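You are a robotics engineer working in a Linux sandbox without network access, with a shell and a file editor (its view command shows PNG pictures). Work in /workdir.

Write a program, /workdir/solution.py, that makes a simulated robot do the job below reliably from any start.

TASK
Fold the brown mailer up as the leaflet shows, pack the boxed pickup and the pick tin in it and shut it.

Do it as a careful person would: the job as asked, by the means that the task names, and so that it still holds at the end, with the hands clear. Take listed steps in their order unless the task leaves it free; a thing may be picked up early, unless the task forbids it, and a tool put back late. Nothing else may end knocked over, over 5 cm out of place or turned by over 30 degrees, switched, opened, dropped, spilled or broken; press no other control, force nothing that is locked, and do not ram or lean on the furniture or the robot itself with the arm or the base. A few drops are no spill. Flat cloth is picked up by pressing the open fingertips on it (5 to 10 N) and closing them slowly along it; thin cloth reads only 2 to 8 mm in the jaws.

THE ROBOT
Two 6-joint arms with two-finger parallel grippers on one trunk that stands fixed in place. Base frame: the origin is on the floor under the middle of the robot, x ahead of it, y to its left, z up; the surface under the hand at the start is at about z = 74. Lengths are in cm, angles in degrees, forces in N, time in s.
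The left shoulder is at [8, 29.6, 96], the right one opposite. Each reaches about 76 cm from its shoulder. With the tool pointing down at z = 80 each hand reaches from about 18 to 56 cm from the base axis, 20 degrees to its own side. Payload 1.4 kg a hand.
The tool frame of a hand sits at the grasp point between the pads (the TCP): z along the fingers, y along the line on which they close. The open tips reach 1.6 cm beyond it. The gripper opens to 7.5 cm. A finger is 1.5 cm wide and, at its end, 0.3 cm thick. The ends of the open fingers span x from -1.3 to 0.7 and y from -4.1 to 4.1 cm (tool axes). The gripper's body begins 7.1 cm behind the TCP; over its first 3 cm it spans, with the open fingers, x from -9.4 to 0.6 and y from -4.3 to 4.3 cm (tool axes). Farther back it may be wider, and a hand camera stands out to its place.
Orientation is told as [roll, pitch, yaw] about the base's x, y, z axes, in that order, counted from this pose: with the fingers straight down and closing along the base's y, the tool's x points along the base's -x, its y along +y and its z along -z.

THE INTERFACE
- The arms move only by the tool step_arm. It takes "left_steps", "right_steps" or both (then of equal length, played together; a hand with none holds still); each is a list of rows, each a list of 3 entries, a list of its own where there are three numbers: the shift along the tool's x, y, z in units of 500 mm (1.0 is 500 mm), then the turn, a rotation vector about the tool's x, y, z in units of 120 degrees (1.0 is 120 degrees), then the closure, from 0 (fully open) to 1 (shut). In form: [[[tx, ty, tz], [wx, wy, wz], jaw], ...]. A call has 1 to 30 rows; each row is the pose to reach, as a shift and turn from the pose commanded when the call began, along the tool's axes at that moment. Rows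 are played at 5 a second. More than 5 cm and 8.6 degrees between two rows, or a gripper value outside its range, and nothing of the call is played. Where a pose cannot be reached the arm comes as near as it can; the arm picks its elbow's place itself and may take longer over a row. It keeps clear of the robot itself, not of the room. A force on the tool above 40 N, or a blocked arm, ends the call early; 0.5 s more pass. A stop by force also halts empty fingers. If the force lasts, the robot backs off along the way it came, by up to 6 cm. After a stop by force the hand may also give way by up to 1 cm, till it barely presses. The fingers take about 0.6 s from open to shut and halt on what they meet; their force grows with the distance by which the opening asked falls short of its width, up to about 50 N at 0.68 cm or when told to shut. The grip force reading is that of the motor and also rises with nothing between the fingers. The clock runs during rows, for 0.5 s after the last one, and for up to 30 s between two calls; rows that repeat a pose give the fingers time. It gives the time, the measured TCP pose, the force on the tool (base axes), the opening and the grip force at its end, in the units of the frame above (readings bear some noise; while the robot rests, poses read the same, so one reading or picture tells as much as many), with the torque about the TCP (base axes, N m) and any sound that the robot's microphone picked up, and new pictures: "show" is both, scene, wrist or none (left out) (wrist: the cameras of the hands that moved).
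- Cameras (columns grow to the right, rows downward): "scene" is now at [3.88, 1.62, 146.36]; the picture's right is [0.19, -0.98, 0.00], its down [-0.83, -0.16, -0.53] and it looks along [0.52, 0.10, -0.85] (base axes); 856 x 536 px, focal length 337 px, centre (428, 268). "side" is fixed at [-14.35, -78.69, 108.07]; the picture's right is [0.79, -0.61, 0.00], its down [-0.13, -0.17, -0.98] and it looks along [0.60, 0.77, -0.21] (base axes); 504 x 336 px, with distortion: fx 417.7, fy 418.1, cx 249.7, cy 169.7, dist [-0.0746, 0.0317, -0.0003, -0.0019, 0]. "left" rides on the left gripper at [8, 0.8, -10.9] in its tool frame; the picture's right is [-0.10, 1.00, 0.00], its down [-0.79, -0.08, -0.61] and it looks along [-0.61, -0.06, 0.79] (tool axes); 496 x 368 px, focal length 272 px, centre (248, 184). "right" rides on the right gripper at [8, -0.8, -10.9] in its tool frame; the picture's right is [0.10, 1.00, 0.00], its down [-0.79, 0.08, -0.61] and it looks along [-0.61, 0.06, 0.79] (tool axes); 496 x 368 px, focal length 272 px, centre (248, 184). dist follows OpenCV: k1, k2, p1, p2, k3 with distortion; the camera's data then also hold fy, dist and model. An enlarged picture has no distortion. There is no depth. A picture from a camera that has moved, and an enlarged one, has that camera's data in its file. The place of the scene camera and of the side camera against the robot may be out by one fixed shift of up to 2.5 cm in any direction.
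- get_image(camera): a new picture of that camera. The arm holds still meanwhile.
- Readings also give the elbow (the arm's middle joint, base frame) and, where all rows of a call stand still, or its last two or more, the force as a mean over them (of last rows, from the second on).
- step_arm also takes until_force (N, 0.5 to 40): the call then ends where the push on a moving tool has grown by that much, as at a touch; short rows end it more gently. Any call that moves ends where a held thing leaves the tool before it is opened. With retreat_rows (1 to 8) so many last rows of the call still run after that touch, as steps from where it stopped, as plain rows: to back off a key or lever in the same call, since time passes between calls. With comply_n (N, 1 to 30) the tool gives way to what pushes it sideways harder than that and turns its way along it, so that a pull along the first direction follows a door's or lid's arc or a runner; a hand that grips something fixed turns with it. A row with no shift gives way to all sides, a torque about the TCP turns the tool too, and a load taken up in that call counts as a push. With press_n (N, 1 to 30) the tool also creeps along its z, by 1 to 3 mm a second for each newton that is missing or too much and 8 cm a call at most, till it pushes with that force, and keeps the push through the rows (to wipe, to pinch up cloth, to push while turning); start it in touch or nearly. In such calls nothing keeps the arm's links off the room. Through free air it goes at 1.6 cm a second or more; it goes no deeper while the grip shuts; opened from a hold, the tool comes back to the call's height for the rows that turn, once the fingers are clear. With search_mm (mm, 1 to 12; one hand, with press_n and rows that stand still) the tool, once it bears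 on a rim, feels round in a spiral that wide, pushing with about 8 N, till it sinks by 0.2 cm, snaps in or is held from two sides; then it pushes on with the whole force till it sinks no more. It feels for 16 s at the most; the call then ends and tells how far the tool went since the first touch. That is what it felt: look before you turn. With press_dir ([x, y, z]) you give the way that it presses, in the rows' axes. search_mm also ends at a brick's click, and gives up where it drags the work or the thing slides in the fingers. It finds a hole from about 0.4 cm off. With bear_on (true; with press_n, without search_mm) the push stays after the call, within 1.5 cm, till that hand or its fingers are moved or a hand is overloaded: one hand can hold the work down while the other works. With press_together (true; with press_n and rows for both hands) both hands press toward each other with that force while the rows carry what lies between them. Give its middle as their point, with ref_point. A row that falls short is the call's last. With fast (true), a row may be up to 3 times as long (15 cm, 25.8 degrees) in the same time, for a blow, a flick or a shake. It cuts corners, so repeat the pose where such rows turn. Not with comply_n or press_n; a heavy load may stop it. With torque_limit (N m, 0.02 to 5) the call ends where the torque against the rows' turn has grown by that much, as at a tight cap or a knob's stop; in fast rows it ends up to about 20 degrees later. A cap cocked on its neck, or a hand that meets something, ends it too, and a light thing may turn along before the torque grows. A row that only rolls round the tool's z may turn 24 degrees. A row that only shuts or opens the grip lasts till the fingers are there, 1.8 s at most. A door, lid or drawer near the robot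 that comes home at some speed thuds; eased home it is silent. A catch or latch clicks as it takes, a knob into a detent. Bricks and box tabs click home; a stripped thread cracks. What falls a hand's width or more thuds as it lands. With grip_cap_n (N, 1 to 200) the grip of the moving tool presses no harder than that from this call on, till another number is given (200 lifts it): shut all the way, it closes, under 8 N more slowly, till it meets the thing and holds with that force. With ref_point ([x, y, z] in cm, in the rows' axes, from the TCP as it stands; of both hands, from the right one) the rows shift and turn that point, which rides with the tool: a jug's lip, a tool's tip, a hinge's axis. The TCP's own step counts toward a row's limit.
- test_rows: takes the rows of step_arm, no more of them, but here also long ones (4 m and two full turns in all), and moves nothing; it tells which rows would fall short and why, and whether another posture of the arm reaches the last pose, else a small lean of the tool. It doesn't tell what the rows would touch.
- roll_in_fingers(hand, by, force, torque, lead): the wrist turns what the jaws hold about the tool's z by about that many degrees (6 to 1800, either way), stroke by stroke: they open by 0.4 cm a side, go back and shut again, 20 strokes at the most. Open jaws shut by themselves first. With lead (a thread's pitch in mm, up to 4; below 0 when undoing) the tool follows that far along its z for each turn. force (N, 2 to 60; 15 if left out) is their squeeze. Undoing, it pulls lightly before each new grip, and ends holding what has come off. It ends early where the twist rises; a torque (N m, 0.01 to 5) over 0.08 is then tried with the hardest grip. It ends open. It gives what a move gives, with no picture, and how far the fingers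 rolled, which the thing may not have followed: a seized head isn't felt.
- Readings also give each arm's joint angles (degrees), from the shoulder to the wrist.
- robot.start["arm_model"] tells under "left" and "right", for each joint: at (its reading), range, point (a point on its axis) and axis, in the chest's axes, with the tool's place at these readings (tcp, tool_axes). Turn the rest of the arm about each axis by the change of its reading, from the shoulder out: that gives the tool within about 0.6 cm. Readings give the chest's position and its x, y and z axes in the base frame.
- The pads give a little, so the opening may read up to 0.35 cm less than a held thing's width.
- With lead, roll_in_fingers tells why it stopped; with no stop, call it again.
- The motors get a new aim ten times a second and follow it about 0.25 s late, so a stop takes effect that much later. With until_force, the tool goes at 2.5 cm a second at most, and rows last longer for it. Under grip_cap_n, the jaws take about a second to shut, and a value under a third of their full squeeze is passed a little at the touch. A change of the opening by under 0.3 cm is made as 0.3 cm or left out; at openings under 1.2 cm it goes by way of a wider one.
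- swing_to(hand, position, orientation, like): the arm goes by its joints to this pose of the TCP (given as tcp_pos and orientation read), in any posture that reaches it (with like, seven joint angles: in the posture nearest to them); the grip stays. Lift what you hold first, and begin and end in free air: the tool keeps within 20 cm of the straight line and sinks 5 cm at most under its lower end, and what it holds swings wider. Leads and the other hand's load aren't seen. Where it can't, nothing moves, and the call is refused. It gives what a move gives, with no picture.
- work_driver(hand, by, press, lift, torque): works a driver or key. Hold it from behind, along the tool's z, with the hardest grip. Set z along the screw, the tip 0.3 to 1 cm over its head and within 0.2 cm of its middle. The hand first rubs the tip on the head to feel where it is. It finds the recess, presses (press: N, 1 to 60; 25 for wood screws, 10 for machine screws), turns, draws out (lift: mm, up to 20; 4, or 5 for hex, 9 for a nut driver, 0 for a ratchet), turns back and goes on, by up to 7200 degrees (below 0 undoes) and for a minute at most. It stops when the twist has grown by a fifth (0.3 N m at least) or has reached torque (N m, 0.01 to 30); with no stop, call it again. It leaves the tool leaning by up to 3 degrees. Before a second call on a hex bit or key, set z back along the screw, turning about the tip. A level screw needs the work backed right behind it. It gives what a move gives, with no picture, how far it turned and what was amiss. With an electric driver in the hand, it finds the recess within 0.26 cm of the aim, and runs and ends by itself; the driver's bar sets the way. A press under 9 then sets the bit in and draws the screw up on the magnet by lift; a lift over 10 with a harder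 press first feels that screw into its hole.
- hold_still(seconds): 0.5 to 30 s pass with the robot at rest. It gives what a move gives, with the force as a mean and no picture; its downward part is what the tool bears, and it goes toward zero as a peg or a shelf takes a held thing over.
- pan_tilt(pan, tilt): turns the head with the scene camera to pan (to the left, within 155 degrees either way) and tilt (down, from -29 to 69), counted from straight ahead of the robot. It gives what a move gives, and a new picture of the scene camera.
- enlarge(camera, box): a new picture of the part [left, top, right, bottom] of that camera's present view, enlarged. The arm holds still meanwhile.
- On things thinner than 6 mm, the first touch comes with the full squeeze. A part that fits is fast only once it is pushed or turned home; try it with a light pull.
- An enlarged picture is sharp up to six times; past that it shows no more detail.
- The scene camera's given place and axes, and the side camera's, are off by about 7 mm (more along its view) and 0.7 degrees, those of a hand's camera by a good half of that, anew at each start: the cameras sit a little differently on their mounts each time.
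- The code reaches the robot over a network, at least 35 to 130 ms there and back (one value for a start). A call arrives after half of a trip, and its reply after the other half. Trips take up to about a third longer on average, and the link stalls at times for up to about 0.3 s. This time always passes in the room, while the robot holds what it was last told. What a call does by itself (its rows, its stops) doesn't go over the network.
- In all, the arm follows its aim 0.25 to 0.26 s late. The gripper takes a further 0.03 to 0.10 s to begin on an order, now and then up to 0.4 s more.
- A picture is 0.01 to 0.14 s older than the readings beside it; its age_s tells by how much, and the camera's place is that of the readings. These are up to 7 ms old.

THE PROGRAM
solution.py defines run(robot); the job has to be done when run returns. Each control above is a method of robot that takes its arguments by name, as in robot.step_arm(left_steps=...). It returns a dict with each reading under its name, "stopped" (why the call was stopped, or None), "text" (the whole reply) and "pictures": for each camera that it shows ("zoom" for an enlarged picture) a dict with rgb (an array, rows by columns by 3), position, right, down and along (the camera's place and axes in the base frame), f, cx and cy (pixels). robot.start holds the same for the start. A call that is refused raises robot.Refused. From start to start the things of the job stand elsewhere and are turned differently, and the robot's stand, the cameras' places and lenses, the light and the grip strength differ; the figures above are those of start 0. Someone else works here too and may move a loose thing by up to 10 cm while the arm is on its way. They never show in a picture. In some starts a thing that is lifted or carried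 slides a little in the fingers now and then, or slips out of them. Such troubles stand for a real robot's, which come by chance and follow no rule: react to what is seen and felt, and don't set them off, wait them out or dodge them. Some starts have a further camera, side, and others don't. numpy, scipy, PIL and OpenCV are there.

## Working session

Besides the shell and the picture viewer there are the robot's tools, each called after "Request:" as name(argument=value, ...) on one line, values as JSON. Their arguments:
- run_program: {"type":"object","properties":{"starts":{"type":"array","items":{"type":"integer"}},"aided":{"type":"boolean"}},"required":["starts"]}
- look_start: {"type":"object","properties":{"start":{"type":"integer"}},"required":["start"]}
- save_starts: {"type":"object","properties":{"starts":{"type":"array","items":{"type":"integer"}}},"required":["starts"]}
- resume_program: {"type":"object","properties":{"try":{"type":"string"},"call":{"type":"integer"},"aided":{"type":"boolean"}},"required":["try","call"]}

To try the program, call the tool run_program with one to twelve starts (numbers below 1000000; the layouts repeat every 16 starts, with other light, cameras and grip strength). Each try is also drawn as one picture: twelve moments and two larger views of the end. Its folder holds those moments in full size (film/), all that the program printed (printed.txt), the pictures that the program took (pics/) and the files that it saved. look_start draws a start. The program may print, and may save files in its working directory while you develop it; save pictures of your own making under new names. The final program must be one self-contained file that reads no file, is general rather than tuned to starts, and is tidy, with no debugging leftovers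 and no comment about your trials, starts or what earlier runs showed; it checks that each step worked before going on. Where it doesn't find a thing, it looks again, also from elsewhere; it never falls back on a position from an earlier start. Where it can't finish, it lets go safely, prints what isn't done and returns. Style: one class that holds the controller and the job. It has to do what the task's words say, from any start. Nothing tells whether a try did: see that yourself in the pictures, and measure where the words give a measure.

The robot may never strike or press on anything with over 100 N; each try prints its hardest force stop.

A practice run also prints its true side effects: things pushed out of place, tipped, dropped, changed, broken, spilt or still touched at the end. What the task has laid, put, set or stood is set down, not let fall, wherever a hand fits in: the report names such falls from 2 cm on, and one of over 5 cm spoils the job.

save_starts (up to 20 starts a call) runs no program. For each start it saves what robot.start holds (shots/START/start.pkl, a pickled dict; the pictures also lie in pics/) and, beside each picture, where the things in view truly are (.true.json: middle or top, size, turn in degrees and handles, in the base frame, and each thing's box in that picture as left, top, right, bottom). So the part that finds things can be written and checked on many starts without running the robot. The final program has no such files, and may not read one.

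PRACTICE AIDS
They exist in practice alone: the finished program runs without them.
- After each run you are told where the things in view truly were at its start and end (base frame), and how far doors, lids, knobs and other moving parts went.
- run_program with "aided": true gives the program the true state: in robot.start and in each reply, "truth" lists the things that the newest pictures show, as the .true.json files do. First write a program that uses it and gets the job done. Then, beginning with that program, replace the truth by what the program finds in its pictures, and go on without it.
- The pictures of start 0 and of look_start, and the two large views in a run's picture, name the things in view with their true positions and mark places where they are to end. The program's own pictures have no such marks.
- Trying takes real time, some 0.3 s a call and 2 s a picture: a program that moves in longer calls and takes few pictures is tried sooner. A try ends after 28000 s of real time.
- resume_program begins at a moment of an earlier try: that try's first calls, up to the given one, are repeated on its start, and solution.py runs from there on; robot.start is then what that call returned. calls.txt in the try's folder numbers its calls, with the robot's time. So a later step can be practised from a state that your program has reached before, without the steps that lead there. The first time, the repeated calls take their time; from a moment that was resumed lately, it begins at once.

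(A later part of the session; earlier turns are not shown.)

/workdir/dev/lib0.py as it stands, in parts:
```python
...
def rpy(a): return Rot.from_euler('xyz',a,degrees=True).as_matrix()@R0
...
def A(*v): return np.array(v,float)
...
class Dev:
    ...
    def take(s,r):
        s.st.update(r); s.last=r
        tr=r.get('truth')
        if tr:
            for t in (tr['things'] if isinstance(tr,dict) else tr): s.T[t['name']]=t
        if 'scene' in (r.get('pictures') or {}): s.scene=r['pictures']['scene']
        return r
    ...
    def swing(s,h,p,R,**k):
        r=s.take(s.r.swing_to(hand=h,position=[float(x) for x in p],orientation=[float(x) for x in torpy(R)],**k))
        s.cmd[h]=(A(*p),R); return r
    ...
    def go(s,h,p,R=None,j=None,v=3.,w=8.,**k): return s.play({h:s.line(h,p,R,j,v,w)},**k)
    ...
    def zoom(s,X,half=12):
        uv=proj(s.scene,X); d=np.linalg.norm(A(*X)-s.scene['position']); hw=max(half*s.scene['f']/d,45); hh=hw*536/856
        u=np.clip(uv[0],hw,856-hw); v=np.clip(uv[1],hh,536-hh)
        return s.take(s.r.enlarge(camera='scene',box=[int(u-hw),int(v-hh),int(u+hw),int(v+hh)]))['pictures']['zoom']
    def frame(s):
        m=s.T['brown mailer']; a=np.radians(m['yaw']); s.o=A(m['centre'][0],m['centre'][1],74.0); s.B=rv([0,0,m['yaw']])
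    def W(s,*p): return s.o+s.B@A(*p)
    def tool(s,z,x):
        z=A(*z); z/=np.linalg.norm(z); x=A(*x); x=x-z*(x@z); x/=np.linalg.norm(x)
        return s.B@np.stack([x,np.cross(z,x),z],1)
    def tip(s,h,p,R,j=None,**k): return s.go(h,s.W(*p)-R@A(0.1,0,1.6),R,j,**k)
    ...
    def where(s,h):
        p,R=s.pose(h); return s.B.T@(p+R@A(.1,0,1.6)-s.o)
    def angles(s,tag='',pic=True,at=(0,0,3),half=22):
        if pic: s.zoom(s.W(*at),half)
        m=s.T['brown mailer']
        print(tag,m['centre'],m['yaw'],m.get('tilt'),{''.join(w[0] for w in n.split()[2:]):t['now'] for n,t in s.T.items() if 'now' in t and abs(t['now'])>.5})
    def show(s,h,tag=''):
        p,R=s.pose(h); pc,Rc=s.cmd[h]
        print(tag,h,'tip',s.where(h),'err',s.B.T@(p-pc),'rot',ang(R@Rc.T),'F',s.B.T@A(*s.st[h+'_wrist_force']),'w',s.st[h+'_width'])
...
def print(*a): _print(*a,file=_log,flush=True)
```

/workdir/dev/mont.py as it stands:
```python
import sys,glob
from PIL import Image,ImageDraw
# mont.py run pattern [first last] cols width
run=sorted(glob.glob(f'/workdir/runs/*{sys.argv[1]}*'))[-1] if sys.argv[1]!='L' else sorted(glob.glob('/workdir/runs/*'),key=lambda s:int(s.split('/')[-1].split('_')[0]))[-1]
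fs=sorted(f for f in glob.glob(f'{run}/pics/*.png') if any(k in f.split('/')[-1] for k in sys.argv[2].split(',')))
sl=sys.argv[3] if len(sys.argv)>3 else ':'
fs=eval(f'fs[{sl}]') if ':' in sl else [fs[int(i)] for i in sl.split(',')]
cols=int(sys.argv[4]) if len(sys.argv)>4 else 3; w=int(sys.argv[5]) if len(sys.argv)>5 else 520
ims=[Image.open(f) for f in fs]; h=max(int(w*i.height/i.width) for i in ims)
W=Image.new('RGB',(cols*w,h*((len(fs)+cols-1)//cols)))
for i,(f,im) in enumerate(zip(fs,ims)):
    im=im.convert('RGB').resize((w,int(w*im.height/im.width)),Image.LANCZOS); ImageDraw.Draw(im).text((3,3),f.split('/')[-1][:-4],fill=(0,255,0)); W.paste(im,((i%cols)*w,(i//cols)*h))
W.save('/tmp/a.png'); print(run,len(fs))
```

```bash
cd /workdir; dev/l; python3 dev/mont.py L right 3: 4 400
```

```text
== runs/005_start14
 left tip [-4.99  1.9   0.48] err [-0.02 -0.09  0.97] rot [-0.89  0.67  0.2 ] F [-3.69 -2.72 11.  ] w 0.0
 right tip [  4.04 -13.6    0.44] err [ 0.04 -0.09  0.09] rot [ 0.18  0.25 -0.3 ] F [ 2.29 -1.11  4.2 ] w 0.0
-13 right tip [  4.08 -13.49   0.4 ] err [ 0.08 -0.47  0.06] rot [ 0.32  0.73 -0.5 ] F [ 2.11 -4.08  6.  ] w 0.0
-12.5 right tip [  4.09 -13.12   0.39] err [ 0.08 -0.59  0.05] rot [ 0.21  1.07 -0.5 ] F [ 2.64 -4.86  5.8 ] w 0.0
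-12 right tip [  4.02 -12.48   0.4 ] err [ 0.02 -0.45  0.06] rot [ 0.35  0.83 -0.6 ] F [ 2.97 -3.83  4.1 ] w 0.0
-11.5 right tip [  4.1 -12.4   0.4] err [ 0.1  -0.85  0.07] rot [ 0.7   1.66 -0.7 ] F [-1.71 -6.    7.2 ] w 0.0
-11 right tip [  4.12 -12.36   0.39] err [ 0.12 -1.28  0.06] rot [ 0.98  2.62 -0.79] F [-1.52 -7.41  8.7 ] w 0.0
5 right tip [  4.16 -11.78   0.6 ] err [ 0.15 -0.71 -0.2 ] rot [ 0.64  2.2  -0.6 ] F [ 2.45 -2.    0.2 ] w 0.0
5 [42.0, 1.1, 74.1] -103.0 0 {}
10 right tip [  4.12 -11.14   0.99] err [ 0.12 -0.17 -0.29] rot [ 0.1   0.69 -0.6 ] F [-0.29 -0.81 -1.2 ] w 0.0
10 [42.0, 1.1, 74.1] -103.0 0 {}
20 right tip [  3.99 -10.94   1.92] err [-0.01 -0.22 -0.28] rot [ 0.33  0.41 -0.4 ] F [-1.55 -0.03 -1.2 ] w 0.0
20 [42.0, 1.1, 74.1] -103.0 0 {}
30 right tip [  4.05 -10.24   2.58] err [ 0.05 -0.27 -0.27] rot [ 0.23  0.44 -0.4 ] F [-0.15 -0.56 -1.1 ] w 0.0
30 [42.0, 1.1, 74.1] -103.0 0 {}
45 right tip [ 4.   -9.31  3.58] err [-0.   -0.13 -0.31] rot [ 0.2   0.35 -0.4 ] F [-0.96 -0.28 -1.5 ] w 0.0
45 [42.0, 1.1, 74.1] -103.0 0 {}
60 right tip [ 3.91 -8.3   4.46] err [-0.09 -0.16 -0.22] rot [ 0.25  0.13 -0.4 ] F [-0.27 -0.49 -1.4 ] w 0.0
60 [42.0, 1.1, 74.1] -103.0 0 {}
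90 right tip [ 4.07 -5.73  5.25] err [ 0.07 -0.1  -0.1 ] rot [ 0.07 -0.13 -0.4 ] F [ 0.88 -0.89 -1.3 ] w 0.0
90 [42.0, 1.1, 74.1] -103.0 0 {}
released [42.0, 1.1, 74.1] -103.0 0 {}
later [42.0, 1.1, 74.1] -103.0 0 {}
/workdir/runs/005_start14 11
```

View /tmp/a.png

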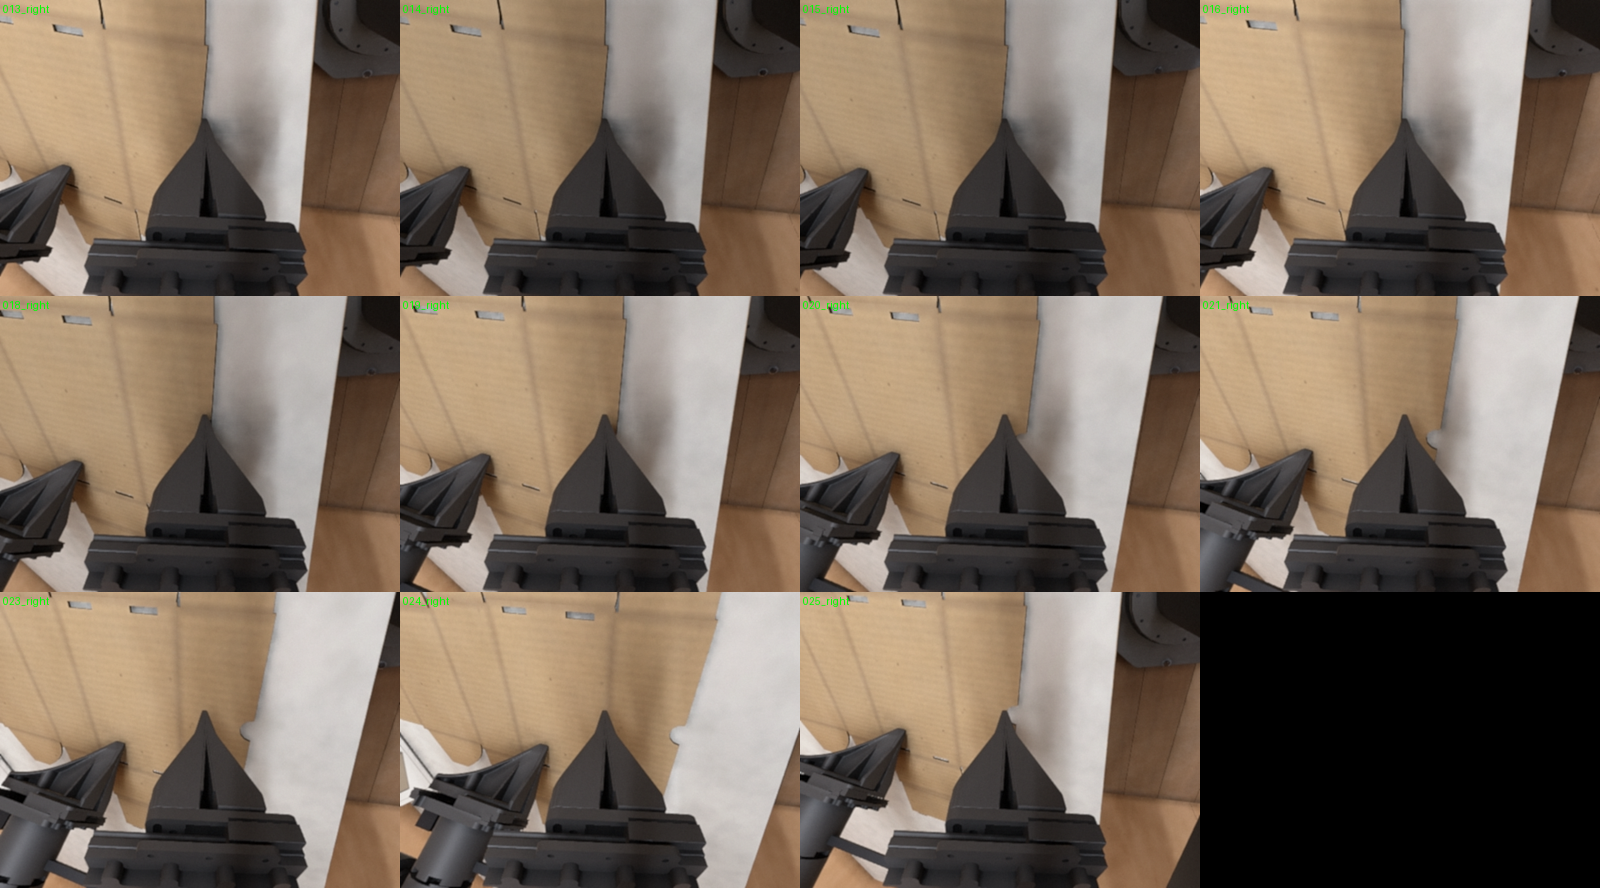

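```bash
cd /workdir; cat > dev/e2.py <<'E'
def run(robot):
    d=Dev(robot); d.frame()
    d.take(robot.pan_tilt(pan=0,tilt=62))
    RL=d.tool([.6,0,-1],[-1,0,0])
    d.go('right',[30,-25,95],rpy([0,0,0]),1)
    d.tip('left',[0,2,10],RL,1); d.tip('left',[0,2,2],RL)
    d.tip('left',[0,2,-1],RL,v=.5); d.show('left')
    for t,x in ((0,[1,0,0]),(-.15,[1,0,0]),(.12,[1,0,0])):
        print('variant',t,x)
        d.zoom(d.W(0,0,0)); d.frame()
        RR=d.tool([0,t,-1],x)
        d.tip('right',[2.2,-13.5,6],RR,1); d.tip('right',[2.2,-13.5,1.5],RR)
        d.tip('right',[2.2,-13.5,-1],RR,v=.15,until_force=3); d.show('right'); z=d.where('right')[2]
        d.swing('right',d.W(2.2,-13.5,z+1)-RR@A(.1,0,1.6),RR)
        d.tip('right',[2.2,-13.5,z],RR,v=.3); d.show('right')
        for y in (-12.5,-11.5):
            d.tip('right',[2.2,y,z],RR,v=.3,show='wrist'); d.show('right',y)
        for dz in (.3,.6,1,2):
            d.tip('right',[2.2,-11.5,z+dz],RR,v=.15,show='wrist'); d.show('right',dz); d.angles(dz,False)
        d.tip('right',[2.2,-14,z+2],RR,v=1,show='wrist'); d.angles('released',False)
E
cat dev/lib0.py dev/e2.py > solution.py
```

```text
(no output)
```

Request:
run_program(starts=[14], aided=true)

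```text
start 14: the program ran to its end; ended at 54 s after 44 calls; force stops 0; side effects: none; picture: runs/006_start14/film.png
truly, at the start (base frame, cm): brown mailer middle [41.6, 1.7, 74.1], turned -106.0 degrees; boxed pickup middle [41.5, 41.3, 75.3], turned 51.0 degrees; brown mailer inside top [42.0, 1.6, 74.3], turned -106.0 degrees; pick tin middle [48.2, -34.8, 74.8], turned 138.0 degrees; brown mailer right wall top middle [37.0, -14.2, 74.1], turned to 0.0 degrees (shut 90.0, open 0.0); brown mailer right inner wall middle [36.0, -17.8, 74.1], turned to 0.0 degrees (shut 90.0, open 0.0); brown mailer right outer wall middle [38.1, -10.6, 74.1], turned to -0.0 degrees (shut 90.0, open 0.0); brown mailer left front ear middle [36.2, 15.2, 74.1], turned to -0.0 degrees (shut 90.0, open 0.0); brown mailer right front ear middle [29.8, -6.9, 74.1], turned to -0.0 degrees (shut 90.0, open 0.0); brown mailer right back ear middle [47.0, -11.9, 74.1], turned to 0.0 degrees (shut 90.0, open 0.0); brown mailer left wall top middle [46.2, 17.6, 74.1], turned to 0.0 degrees (shut 90.0, open 0.0); brown mailer left outer wall middle [45.2, 14.0, 74.1], turned to -0.0 degrees (shut 90.0, open 0.0); brown mailer left inner wall middle [47.2, 21.2, 74.1], turned to 0.0 degrees (shut 90.0, open 0.0); brown mailer front wall middle [32.9, 4.2, 74.1], turned to 0.0 degrees (shut 90.0, open 0.0); brown mailer right lid wing middle [55.9, -13.7, 74.1], turned to 0.0 degrees (shut 90.0, open 0.0); brown mailer back wall middle [50.4, -0.8, 74.1], turned to -0.0 degrees (shut 90.0, open 0.0)
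truly, at the end (base frame, cm): brown mailer middle [43.4, 1.1, 74.2], turned -105.0 degrees; boxed pickup middle [41.5, 41.3, 75.3], turned 51.0 degrees; brown mailer inside top [43.8, 1.0, 74.3], turned -105.0 degrees; pick tin middle [48.2, -34.8, 74.8], turned 138.0 degrees; brown mailer front wall middle [34.6, 3.5, 74.2], turned to -0.0 degrees (shut 90.0, open 0.0); brown mailer back wall middle [52.2, -1.2, 74.2], turned to -0.0 degrees (shut 90.0, open 0.0); brown mailer right front ear middle [31.7, -7.6, 74.2], turned to 0.0 degrees (shut 90.0, open 0.0); brown mailer left outer wall middle [46.7, 13.5, 74.2], turned to -0.0 degrees (shut 90.0, open 0.0); brown mailer left back ear middle [55.0, 9.9, 74.2], turned to 0.0 degrees (shut 90.0, open 0.0); brown mailer right outer wall middle [40.0, -11.2, 74.2], turned to 0.0 degrees (shut 90.0, open 0.0); brown mailer left front ear middle [37.7, 14.6, 74.2], turned to 0.0 degrees (shut 90.0, open 0.0); brown mailer right back ear middle [49.0, -12.3, 74.2], turned to 0.0 degrees (shut 90.0, open 0.0); brown mailer left wall top middle [47.7, 17.2, 74.2], turned to 0.0 degrees (shut 90.0, open 0.0); brown mailer right wall top middle [39.0, -14.9, 74.2], turned to 0.0 degrees (shut 90.0, open 0.0); brown mailer lid middle [60.8, -3.6, 74.1], turned to 0.0 degrees (shut 90.0, open 0.0); brown mailer left inner wall middle [48.7, 20.7, 74.2], turned to 0.0 degrees (shut 90.0, open 0.0)
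truly, parts that move: brown mailer right wall top turns from 90 (shut) to 0 (open) degrees: 0 at the start, 0 to 0 on the way, 0 at the end; brown mailer right inner wall turns from 90 (shut) to 0 (open) degrees: 0 at the start, 0 to 0 on the way, -0 at the end; brown mailer right outer wall turns from 90 (shut) to 0 (open) degrees: -0 at the start, -0 to -0 on the way, 0 at the end; brown mailer left front ear turns from 90 (shut) to 0 (open) degrees: -0 at the start, -0 to -0 on the way, 0 at the end; brown mailer right front ear turns from 90 (shut) to 0 (open) degrees: -0 at the start, -0 to -0 on the way, 0 at the end; brown mailer right back ear turns from 90 (shut) to 0 (open) degrees: 0 at the start, 0 to 0 on the way, 0 at the end; brown mailer left wall top turns from 90 (shut) to 0 (open) degrees: 0 at the start, 0 to 0 on the way, 0 at the end; brown mailer left outer wall turns from 90 (shut) to 0 (open) degrees: -0 at the start, -0 to -0 on the way, -0 at the end
```

```bash
cd /workdir; dev/l; python3 dev/mont.py L right 1: 7 260
```

```text
== runs/006_start14
 left tip [-0.12  1.84  0.29] err [-0.14 -0.15  1.29] rot [-0.29  0.97  0.48] F [-6.26 -5.75 24.9 ] w 0.0
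variant 0 [1, 0, 0]
STOPPED stopped in row 6 (right hand): the force on the tool changed by as much as was asked; the commanded pose now lies on the row's line, as far along as the tool got
 right tip [  9.17 -11.08   4.33] err [6.98 2.45 5.33] rot [  0.09   0.18 -19.3 ] F [ 0.96 -0.45  0.1 ] w 0.0
 right tip [  2.21 -13.58   4.46] err [ 0.   -0.08  0.13] rot [-0.04  0.22 -0.2 ] F [ 1.04 -0.01  1.4 ] w 0.0
-12.5 right tip [  2.05 -12.69   4.28] err [-0.15 -0.18 -0.05] rot [ 0.12  0.07 -0.1 ] F [ 4.88 -2.14 -0.3 ] w 0.0
-11.5 right tip [  2.18 -11.71   4.37] err [-0.01 -0.21  0.04] rot [ 0.19 -0.06 -0.1 ] F [2.03 0.17 0.1 ] w 0.0
0.3 right tip [  2.22 -11.65   4.52] err [ 0.02 -0.15 -0.11] rot [ 0.03  0.1  -0.1 ] F [ 1.26 -0.78 -0.8 ] w 0.0
0.3 [41.6, 1.7, 74.1] -106.0 0 {}
0.6 right tip [  2.32 -11.65   4.71] err [ 0.11 -0.14 -0.22] rot [-0.04  0.22 -0.1 ] F [-1.02 -0.08 -1.7 ] w 0.0
0.6 [41.6, 1.7, 74.1] -106.0 0 {}
1 right tip [  2.21 -11.59   4.87] err [ 0.01 -0.09 -0.46] rot [-0.07  0.12 -0.1 ] F [ 0.92 -0.67 -1.4 ] w 0.0
1 [41.6, 1.7, 74.1] -106.0 0 {}
2 right tip [  2.2  -11.58   4.88] err [ 0.   -0.08 -1.45] rot [ 0.03  0.1  -0.1 ] F [ 1.74  0.08 -1.5 ] w 0.0
2 [41.6, 1.7, 74.1] -106.0 0 {}
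released [41.6, 1.7, 74.1] -106.0 0 {}
variant -0.15 [1, 0, 0]
STOPPED stopped in row 2 (right hand): the force on the tool changed by as much as was asked; the commanded pose now lies on the row's line, as far along as the tool got
 right tip [  2.28 -13.51   0.42] err [ 0.08 -0.07  1.43] rot [-0.77 -2.31 -0.4 ] F [ 0.21 -0.36  2.  ] w 0.0
 right tip [  2.17 -13.35   0.67] err [-0.03  0.14  0.25] rot [-0.13 -0.1  -0.4 ] F [0.3 0.4 0.8] w 0.0
-12.5 right tip [  2.11 -12.64   0.61] err [-0.09 -0.13  0.19] rot [ 0.05  0.16 -0.4 ] F [ 2.98 -2.06  0.5 ] w 0.0
-11.5 right tip [  2.15 -11.81   0.58] err [-0.05 -0.29  0.16] rot [ 0.26  0.52 -0.5 ] F [ 3.22 -1.78  0.  ] w 0.0
0.3 right tip [  2.14 -11.81   0.58] err [-0.06 -0.29 -0.14] rot [ 0.26  0.52 -0.5 ] F [ 2.08 -2.53  1.1 ] w 0.0
0.3 [42.4, 1.4, 74.2] -106.0 0 {}
0.6 right tip [  2.16 -11.81   0.64] err [-0.03 -0.3  -0.38] rot [ 0.26  0.52 -0.5 ] F [-0.99  0.55 -0.3 ] w 0.0
0.6 [42.4, 1.4, 74.2] -106.0 0 {}
1 right tip [  2.16 -11.81   0.64] err [-0.03 -0.3  -0.78] rot [ 0.26  0.52 -0.5 ] F [-1.03 -0.4  -0.6 ] w 0.0
1 [42.4, 1.4, 74.2] -106.0 0 {}
2 right tip [  2.16 -11.81   0.65] err [-0.03 -0.3  -1.77] rot [ 0.26  0.52 -0.5 ] F [-0.3  -1.13 -0.2 ] w 0.0
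2 [42.4, 1.4, 74.1] -106.0 0 {}
released [42.4, 1.4, 74.1] -106.0 0 {}
variant 0.12 [1, 0, 0]
STOPPED stopped in row 3 (right hand): the force on the tool changed by as much as was asked; the commanded pose now lies on the row's line, as far along as the tool got
 right tip [  2.19 -13.68   0.4 ] err [-0.01 -0.17  1.4 ] rot [0.26 0.18 0.1 ] F [-2.17 -0.41  3.2 ] w 0.0
 right tip [  2.14 -13.5    0.61] err [-0.06  0.    0.21] rot [0.26 0.18 0.  ] F [0.08 0.44 1.6 ] w 0.0
-12.5 right tip [  2.21 -12.6    0.42] err [ 0.02 -0.09  0.02] rot [ 0.26  0.18 -0.2 ] F [ 3.12 -1.81  0.6 ] w 0.0
-11.5 right tip [  2.14 -11.62   0.5 ] err [-0.06 -0.11  0.1 ] rot [ 0.33  0.05 -0.2 ] F [ 3.22 -1.78  1.1 ] w 0.0
0.3 right tip [  2.14 -11.55   0.66] err [-0.06 -0.04 -0.04] rot [ 0.23  0.08 -0.2 ] F [ 3.3  -1.34  0.4 ] w 0.0
0.3 [43.4, 1.1, 74.2] -105.0 0 {}
0.6 right tip [  2.24 -11.61   0.86] err [ 0.04 -0.11 -0.14] rot [ 0.23  0.08 -0.1 ] F [-4.26  0.34 -0.7 ] w 0.0
0.6 [43.4, 1.1, 74.2] -105.0 0 {}
1 right tip [  2.22 -11.63   1.18] err [ 0.02 -0.12 -0.22] rot [ 0.16  0.21 -0.1 ] F [-0.93  0.36 -0.6 ] w 0.0
1 [43.4, 1.1, 74.2] -105.0 0 {}
2 right tip [  2.16 -11.5    2.2 ] err [-0.04  0.01 -0.2 ] rot [ 0.23  0.08 -0.1 ] F [-3.87  1.18 -1.6 ] w 0.0
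2 [43.4, 1.1, 74.2] -105.0 0 {}
released [43.4, 1.1, 74.2] -105.0 0 {}
/workdir/runs/006_start14 21
```

View /tmp/a.png

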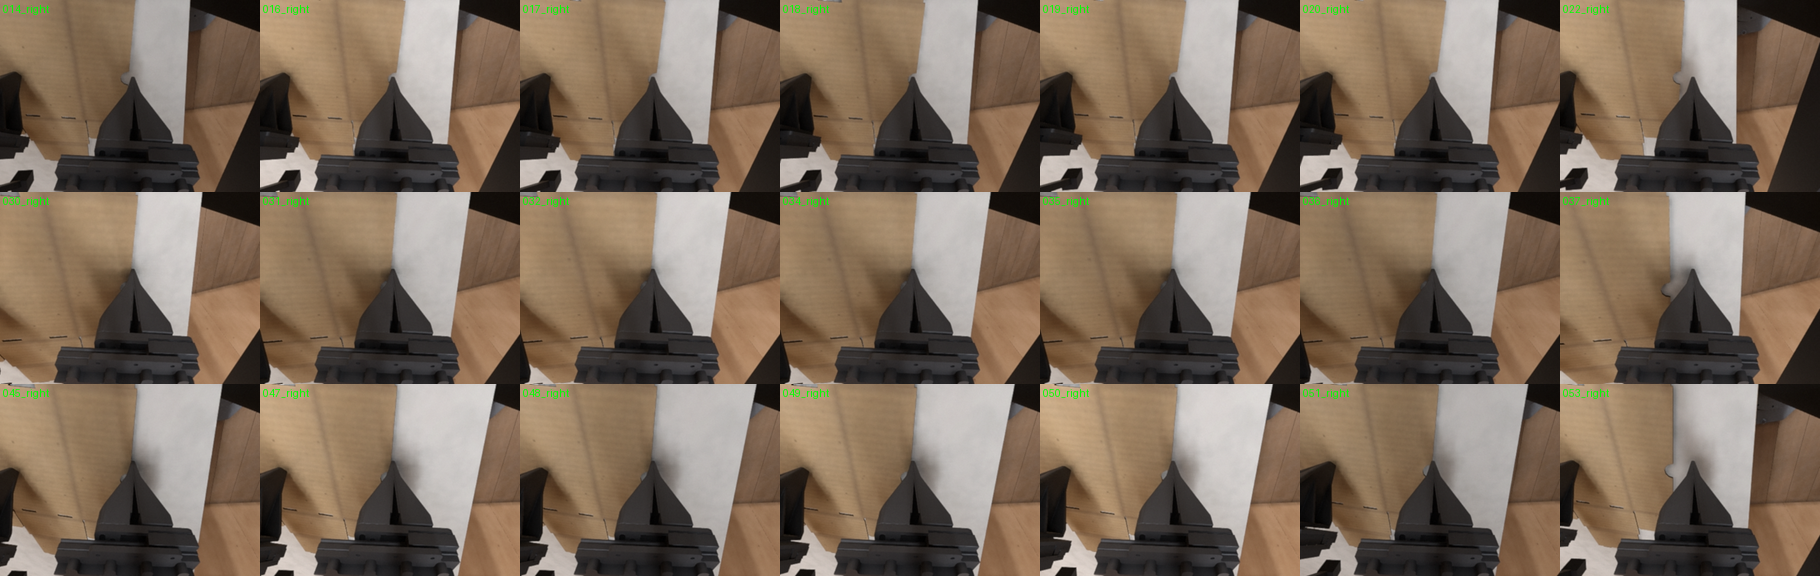

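```bash
cd /workdir; cat > dev/e2.py <<'E'
def run(robot):
    d=Dev(robot); d.frame()
    d.take(robot.pan_tilt(pan=0,tilt=62))
    RL=d.tool([.3,0,-1],[0,-1,0])
    d.go('right',[30,-25,95],rpy([0,0,0]),1)
    d.tip('left',[0,0,10],RL,1); d.tip('left',[0,0,2],RL)
    d.tip('left',[0,0,-.7],RL,v=.5); d.show('left')
    for t,x in ((0,[0,-1,0]),(-.15,[0,-1,0]),(.15,[0,-1,0])):
        print('variant',t,x)
        d.zoom(d.W(0,0,0)); d.frame()
        RR=d.tool([-t,0,-1],x)
        d.tip('right',[24.7,0,6],RR,1); d.tip('right',[24.7,0,1.5],RR)
        for z in np.arange(1,-1,-.15):
            d.tip('right',[24.7,0,z],RR,v=.15)
            if d.st['right_wrist_force'][2]>3.5: break
        d.show('right'); z+=.05
        for y in (23.7,22.7):
            d.tip('right',[y,0,z],RR,v=.3,show='wrist'); d.show('right',y)
        d.show('left')
        for dz in (.3,.6,1,2):
            d.tip('right',[22.7,0,z+dz],RR,v=.15,show='wrist'); d.show('right',dz); d.angles(dz,False)
        d.tip('right',[25,0,z+2],RR,v=1,show='wrist'); d.angles('released',False)
E
cat dev/lib0.py dev/e2.py > solution.py
```

```text
(no output)
```

Request:
run_program(starts=[14], aided=true)

```text
start 14: the program ran to its end; ended at 70 s after 63 calls; force stops 0; side effects: spares box is still touched; picture: runs/007_start14/film.png
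truly, at the start (base frame, cm): brown mailer middle [41.6, 1.7, 74.1], turned -106.0 degrees; boxed pickup middle [41.5, 41.3, 75.3], turned 51.0 degrees; brown mailer inside top [42.0, 1.6, 74.3], turned -106.0 degrees; pick tin middle [48.2, -34.8, 74.8], turned 138.0 degrees; brown mailer right wall top middle [37.0, -14.2, 74.1], turned to 0.0 degrees (shut 90.0, open 0.0); brown mailer right inner wall middle [36.0, -17.8, 74.1], turned to 0.0 degrees (shut 90.0, open 0.0); brown mailer right outer wall middle [38.1, -10.6, 74.1], turned to -0.0 degrees (shut 90.0, open 0.0); brown mailer left front ear middle [36.2, 15.2, 74.1], turned to -0.0 degrees (shut 90.0, open 0.0); brown mailer right front ear middle [29.8, -6.9, 74.1], turned to -0.0 degrees (shut 90.0, open 0.0); brown mailer right back ear middle [47.0, -11.9, 74.1], turned to 0.0 degrees (shut 90.0, open 0.0); brown mailer left wall top middle [46.2, 17.6, 74.1], turned to 0.0 degrees (shut 90.0, open 0.0); brown mailer left outer wall middle [45.2, 14.0, 74.1], turned to -0.0 degrees (shut 90.0, open 0.0); brown mailer left inner wall middle [47.2, 21.2, 74.1], turned to 0.0 degrees (shut 90.0, open 0.0); brown mailer front wall middle [32.9, 4.2, 74.1], turned to 0.0 degrees (shut 90.0, open 0.0); brown mailer right lid wing middle [55.9, -13.7, 74.1], turned to 0.0 degrees (shut 90.0, open 0.0); brown mailer back wall middle [50.4, -0.8, 74.1], turned to -0.0 degrees (shut 90.0, open 0.0)
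truly, at the end (base frame, cm): brown mailer middle [41.6, 1.7, 74.1], turned -106.0 degrees; boxed pickup middle [41.5, 41.3, 75.3], turned 51.0 degrees; brown mailer inside top [42.0, 1.6, 74.3], turned -106.0 degrees; pick tin middle [48.2, -34.8, 74.8], turned 138.0 degrees; brown mailer right inner wall middle [36.0, -17.8, 74.3], turned to 1.0 degrees (shut 90.0, open 0.0); brown mailer back wall middle [50.3, -0.9, 74.1], turned to 0.0 degrees (shut 90.0, open 0.0); brown mailer right wall top middle [37.0, -14.3, 74.2], turned to 0.8 degrees (shut 90.0, open 0.0); brown mailer front wall middle [32.9, 4.2, 74.2], turned to 0.0 degrees (shut 90.0, open 0.0); brown mailer left outer wall middle [45.1, 14.0, 74.2], turned to 0.0 degrees (shut 90.0, open 0.0); brown mailer right outer wall middle [38.0, -10.6, 74.1], turned to -0.0 degrees (shut 90.0, open 0.0); brown mailer left back ear middle [53.4, 10.2, 74.2], turned to 0.0 degrees (shut 90.0, open 0.0); brown mailer left front ear middle [36.2, 15.2, 74.2], turned to 0.0 degrees (shut 90.0, open 0.0); brown mailer right back ear middle [47.0, -11.9, 74.1], turned to 0.0 degrees (shut 90.0, open 0.0); brown mailer right front ear middle [29.8, -6.9, 74.2], turned to 0.0 degrees (shut 90.0, open 0.0); brown mailer left wall top middle [46.2, 17.6, 74.2], turned to -0.0 degrees (shut 90.0, open 0.0); brown mailer lid middle [58.9, -3.3, 74.1], turned to -0.0 degrees (shut 90.0, open 0.0)
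truly, parts that move: brown mailer right wall top turns from 90 (shut) to 0 (open) degrees: 0 at the start, 0 to 3.3 on the way, 0.8 at the end; brown mailer right inner wall turns from 90 (shut) to 0 (open) degrees: 0 at the start, 0 to 3 on the way, 1 at the end; brown mailer right outer wall turns from 90 (shut) to 0 (open) degrees: -0 at the start, -0 to 4.6 on the way, -0 at the end; brown mailer left front ear turns from 90 (shut) to 0 (open) degrees: -0 at the start, -0 to -0 on the way, 0 at the end; brown mailer right front ear turns from 90 (shut) to 0 (open) degrees: -0 at the start, -0 to -0 on the way, 0 at the end; brown mailer right back ear turns from 90 (shut) to 0 (open) degrees: 0 at the start, 0 to 0 on the way, 0 at the end; brown mailer left wall top turns from 90 (shut) to 0 (open) degrees: 0 at the start, 0 to 0 on the way, -0 at the end; brown mailer left outer wall turns from 90 (shut) to 0 (open) degrees: -0 at the start, -0 to -0 on the way, 0 at the end
```

```bash
cd /workdir; dev/l; python3 dev/mont.py L right 1: 7 260
```

```text
== runs/007_start14
 left tip [ 0.03 -0.16  0.32] err [ 0.02 -0.15  1.02] rot [-0.47  0.55  0.3 ] F [-4.15 -2.96 14.9 ] w 0.0
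variant 0 [0, -1, 0]
 right tip [24.71 -0.03 -0.05] err [ 0.02 -0.02  0.15] rot [0.12 0.07 0.3 ] F [-0.52  2.55  4.1 ] w 0.0
23.7 right tip [24.39 -0.09 -0.02] err [ 0.65 -0.09  0.13] rot [-1.13  0.42  0.9 ] F [2.87 1.97 3.9 ] w 0.0
22.7 right tip [24.09 -0.11 -0.05] err [ 1.3  -0.11  0.1 ] rot [-2.77  0.86  1.5 ] F [ 5.85 -0.82  6.5 ] w 0.0
 left tip [ 0.05 -0.16  0.32] err [ 0.03 -0.15  1.02] rot [-0.54  0.67  0.3 ] F [-3.91 -0.5  16.3 ] w 0.0
0.3 right tip [23.71 -0.14  0.03] err [ 0.95 -0.14 -0.12] rot [-2.19  0.71  1.1 ] F [ 3.63  0.42 -0.3 ] w 0.0
0.3 [41.6, 1.7, 74.1] -106.0 0 {}
0.6 right tip [23.69 -0.14  0.3 ] err [ 0.93 -0.14 -0.15] rot [-2.19  0.71  1.1 ] F [ 4.75  0.11 -1.4 ] w 0.0
0.6 [41.6, 1.7, 74.1] -106.0 0 {'row': 0.7}
1 right tip [23.65 -0.12  0.75] err [ 0.88 -0.12 -0.1 ] rot [-2.19  0.71  1.1 ] F [ 3.56 -0.44 -2.1 ] w 0.0
1 [41.6, 1.7, 74.1] -106.0 0 {'rwt': 1.4, 'riw': 1.2, 'row': 1.5}
2 right tip [23.61 -0.1   1.63] err [ 0.84 -0.1  -0.22] rot [-2.09  0.68  1.  ] F [ 2.44  0.91 -1.5 ] w 0.0
2 [41.6, 1.7, 74.1] -106.0 0 {'rwt': 2.8, 'riw': 2.5, 'row': 3.9}
released [41.6, 1.7, 74.1] -106.0 0 {'rwt': 0.8, 'riw': 0.9}
variant -0.15 [0, -1, 0]
 right tip [24.69 -0.03 -0.  ] err [-0.01 -0.03  0.2 ] rot [0.28 0.13 0.2 ] F [-0.07 -2.31  5.3 ] w 0.0
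23.7 right tip [24.06 -0.19  0.05] err [ 0.34 -0.19  0.2 ] rot [-0.52  0.25  0.7 ] F [ 2.47 -2.1   2.  ] w 0.0
22.7 right tip [23.82 -0.2   0.06] err [ 1.05 -0.2   0.2 ] rot [-2.33  0.84  1.4 ] F [ 5.28 -1.71  2.4 ] w 0.0
 left tip [ 0.06 -0.17  0.33] err [ 0.04 -0.16  1.02] rot [-0.61  0.8   0.3 ] F [-3.79  0.16 16.6 ] w 0.0
0.3 right tip [23.82 -0.17  0.24] err [ 1.05 -0.17  0.08] rot [-2.4   0.97  1.41] F [ 4.96 -0.97  0.1 ] w 0.0
0.3 [41.6, 1.7, 74.1] -106.0 0 {'rwt': 0.7, 'riw': 0.9, 'row': 0.6}
0.6 right tip [23.81 -0.19  0.4 ] err [ 1.04 -0.18 -0.06] rot [-2.4   0.97  1.41] F [ 2.65  2.74 -0.5 ] w 0.0
0.6 [41.6, 1.7, 74.1] -106.0 0 {'rwt': 1.1, 'riw': 1.0, 'row': 0.9}
1 right tip [23.83 -0.15  0.83] err [ 1.06 -0.15 -0.03] rot [-2.23  0.82  1.3 ] F [ 1.83  1.25 -1.5 ] w 0.0
1 [41.6, 1.7, 74.1] -106.0 0 {'rwt': 1.6, 'riw': 1.4, 'row': 2.2}
2 right tip [23.7  -0.15  1.81] err [ 0.94 -0.14 -0.05] rot [-1.96  1.06  1.11] F [ 1.26 -0.05 -1.8 ] w 0.0
2 [41.6, 1.7, 74.1] -106.0 0 {'rwt': 3.3, 'riw': 3.0, 'row': 4.6}
released [41.6, 1.7, 74.1] -106.0 0 {'rwt': 0.6, 'riw': 0.8}
variant 0.15 [0, -1, 0]
 right tip [24.75  0.08 -0.1 ] err [0.04 0.08 0.25] rot [-0.19  0.16 -0.2 ] F [ 0.29 -0.65  5.7 ] w 0.0
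23.7 right tip [24.54 -0.01 -0.11] err [ 0.79 -0.01  0.2 ] rot [-1.76  0.49  0.8 ] F [ 4.31 -0.53  6.9 ] w 0.0
22.7 right tip [24.44 -0.07 -0.15] err [ 1.63 -0.07  0.17] rot [-4.04  0.9   1.39] F [ 9.17  1.38 16.4 ] w 0.0
 left tip [ 0.06 -0.16  0.33] err [ 0.04 -0.15  1.02] rot [-0.7   0.82  0.3 ] F [-4.62  1.59 15.3 ] w 0.0
0.3 right tip [24.42 -0.03 -0.08] err [ 1.6  -0.04 -0.06] rot [-4.38  0.78  1.48] F [7.13 2.36 5.9 ] w 0.0
0.3 [41.6, 1.7, 74.1] -106.0 0 {'rwt': 0.6, 'riw': 0.8}
0.6 right tip [23.7  -0.05  0.07] err [ 0.92 -0.05 -0.22] rot [-2.71  0.44  0.99] F [ 1.34  1.84 -1.5 ] w 0.0
0.6 [41.6, 1.7, 74.1] -106.0 0 {'rwt': 0.6, 'riw': 0.7}
1 right tip [23.66 -0.03  0.37] err [ 0.89 -0.04 -0.32] rot [-2.67  0.22  0.89] F [ 1.76  1.13 -1.9 ] w 0.0
1 [41.6, 1.7, 74.1] -106.0 0 {'rwt': 0.8, 'riw': 0.7, 'row': 1.2}
2 right tip [23.6  -0.01  1.49] err [ 0.83 -0.02 -0.2 ] rot [-2.33  0.34  0.69] F [ 2.5   1.44 -1.4 ] w 0.0
2 [41.6, 1.7, 74.1] -106.0 0 {'rwt': 2.5, 'riw': 2.2, 'row': 4.1}
released [41.6, 1.7, 74.1] -106.0 0 {'rwt': 0.8, 'riw': 1.0}
/workdir/runs/007_start14 21
```

View /tmp/a.png

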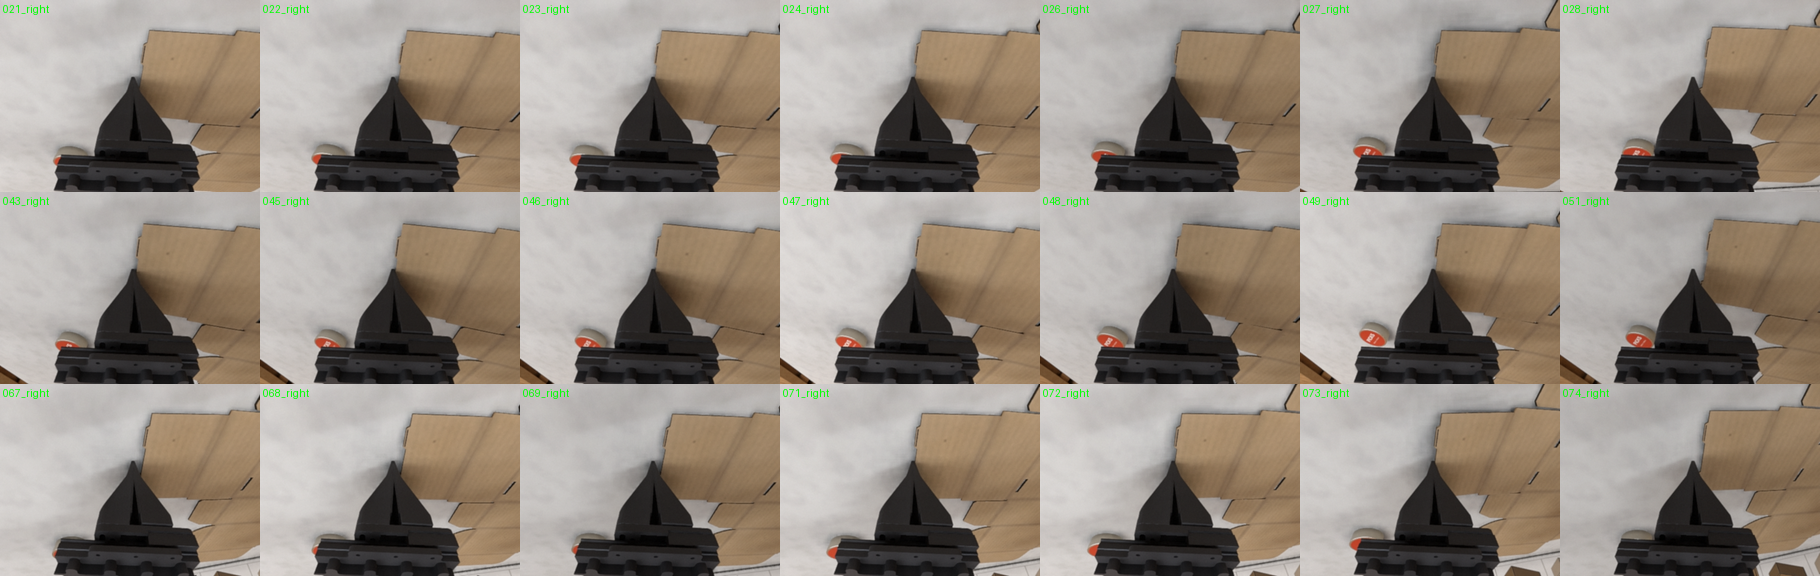

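```bash
cd /workdir; cat > dev/e2.py <<'E'
def run(robot):
    d=Dev(robot); d.frame()
    d.take(robot.pan_tilt(pan=0,tilt=62))
    RL=d.tool([.5,0,-1],[0,-1,0])
    d.go('right',[30,-25,95],rpy([0,0,0]),1)
    d.tip('left',[-4,0,10],RL,1); d.tip('left',[-4,0,2],RL)
    d.tip('left',[-4,0,-.9],RL,v=.5); d.show('left')
    T=lambda a:d.tool([-np.sin(np.radians(a)),0,-np.cos(np.radians(a))],[0,-1,0])
    RR=T(-5)
    d.tip('right',[24.7,0,6],RR,1); d.tip('right',[24.7,0,1.5],RR)
    for z in np.arange(1,-1,-.15):
        d.tip('right',[24.7,0,z],RR,v=.15)
        if d.st['right_wrist_force'][2]>3.5: break
    d.show('right'); z+=.05
    d.tip('right',[22.7,0,z],RR,v=.3)
    for x,z,a in ((22.7,1,-5),(22.3,3,10),(21.3,5,25),(20,6.5,45),(18,6,60),(15,4.5,65),(13,4,65)):
        d.tip('right',[x,0,z],T(a),v=.5,w=4); d.show('right'); d.angles((x,z))
    for x in (12,10.5,9.5,8,6.5,5.5):
        d.tip('right',[x,0,4],T(65),v=.5); d.show('right'); d.angles(x)
        d.tip('right',[22,0,4],T(65),v=1); d.angles('rel')
    robot.hold_still(seconds=10); d.angles('later')
    robot.hold_still(seconds=30); d.angles('later')
E
cat dev/lib0.py dev/e2.py > solution.py
```

```text
(no output)
```

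Request:
run_program(starts=[14], aided=true)

```text
start 14: the program ran to its end; ended at 130 s after 62 calls; force stops 0; side effects: spares box is still touched; picture: runs/008_start14/film.png
truly, at the start (base frame, cm): brown mailer middle [41.6, 1.7, 74.1], turned -106.0 degrees; boxed pickup middle [41.5, 41.3, 75.3], turned 51.0 degrees; brown mailer inside top [42.0, 1.6, 74.3], turned -106.0 degrees; pick tin middle [48.2, -34.8, 74.8], turned 138.0 degrees; brown mailer right wall top middle [37.0, -14.2, 74.1], turned to 0.0 degrees (shut 90.0, open 0.0); brown mailer right inner wall middle [36.0, -17.8, 74.1], turned to 0.0 degrees (shut 90.0, open 0.0); brown mailer right outer wall middle [38.1, -10.6, 74.1], turned to -0.0 degrees (shut 90.0, open 0.0); brown mailer left front ear middle [36.2, 15.2, 74.1], turned to -0.0 degrees (shut 90.0, open 0.0); brown mailer right front ear middle [29.8, -6.9, 74.1], turned to -0.0 degrees (shut 90.0, open 0.0); brown mailer right back ear middle [47.0, -11.9, 74.1], turned to 0.0 degrees (shut 90.0, open 0.0); brown mailer left wall top middle [46.2, 17.6, 74.1], turned to 0.0 degrees (shut 90.0, open 0.0); brown mailer left outer wall middle [45.2, 14.0, 74.1], turned to -0.0 degrees (shut 90.0, open 0.0); brown mailer left inner wall middle [47.2, 21.2, 74.1], turned to 0.0 degrees (shut 90.0, open 0.0); brown mailer front wall middle [32.9, 4.2, 74.1], turned to 0.0 degrees (shut 90.0, open 0.0); brown mailer right lid wing middle [55.9, -13.7, 74.1], turned to 0.0 degrees (shut 90.0, open 0.0); brown mailer back wall middle [50.4, -0.8, 74.1], turned to -0.0 degrees (shut 90.0, open 0.0)
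truly, at the end (base frame, cm): brown mailer middle [41.5, 1.5, 74.1], turned -106.0 degrees; boxed pickup middle [41.5, 41.3, 75.3], turned 51.0 degrees; brown mailer inside top [41.9, 1.4, 74.3], turned -106.0 degrees; pick tin middle [48.2, -34.8, 74.8], turned 138.0 degrees; brown mailer left outer wall middle [45.1, 13.8, 74.1], turned to 0.0 degrees (shut 90.0, open 0.0); brown mailer back wall middle [50.3, -1.0, 74.1], turned to 0.0 degrees (shut 90.0, open 0.0); brown mailer front wall middle [32.8, 4.0, 74.2], turned to 0.0 degrees (shut 90.0, open 0.0); brown mailer left back ear middle [53.3, 10.1, 74.2], turned to 0.0 degrees (shut 90.0, open 0.0); brown mailer left front ear middle [36.1, 15.0, 74.2], turned to 0.0 degrees (shut 90.0, open 0.0); brown mailer right wall top middle [38.2, -10.0, 80.9], turned to 26.2 degrees (shut 90.0, open 0.0); brown mailer left wall top middle [46.1, 17.4, 74.1], turned to -0.0 degrees (shut 90.0, open 0.0); brown mailer right outer wall middle [38.6, -8.8, 77.4], turned to 67.2 degrees (shut 90.0, open 0.0); brown mailer right inner wall middle [38.4, -9.5, 84.6], turned to 5.1 degrees (shut 90.0, open 0.0); brown mailer left inner wall middle [47.1, 21.0, 74.1], turned to 0.0 degrees (shut 90.0, open 0.0); brown mailer right back ear middle [47.0, -12.0, 74.2], turned to 0.0 degrees (shut 90.0, open 0.0); brown mailer right front ear middle [29.7, -7.1, 74.2], turned to 0.0 degrees (shut 90.0, open 0.0)
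truly, parts that move: brown mailer right wall top turns from 90 (shut) to 0 (open) degrees: 0 at the start, 0 to 52 on the way, 26.2 at the end; brown mailer right inner wall turns from 90 (shut) to 0 (open) degrees: 0 at the start, 0 to 17.6 on the way, 5.1 at the end; brown mailer right outer wall turns from 90 (shut) to 0 (open) degrees: -0 at the start, -0 to 133.3 on the way, 67.2 at the end; brown mailer left front ear turns from 90 (shut) to 0 (open) degrees: -0 at the start, -0 to -0 on the way, 0 at the end; brown mailer right front ear turns from 90 (shut) to 0 (open) degrees: -0 at the start, -0 to -0 on the way, 0 at the end; brown mailer right back ear turns from 90 (shut) to 0 (open) degrees: 0 at the start, 0 to 0 on the way, 0 at the end; brown mailer left wall top turns from 90 (shut) to 0 (open) degrees: 0 at the start, 0 to 0 on the way, -0 at the end; brown mailer left outer wall turns from 90 (shut) to 0 (open) degrees: -0 at the start, -0 to -0 on the way, 0 at the end
```

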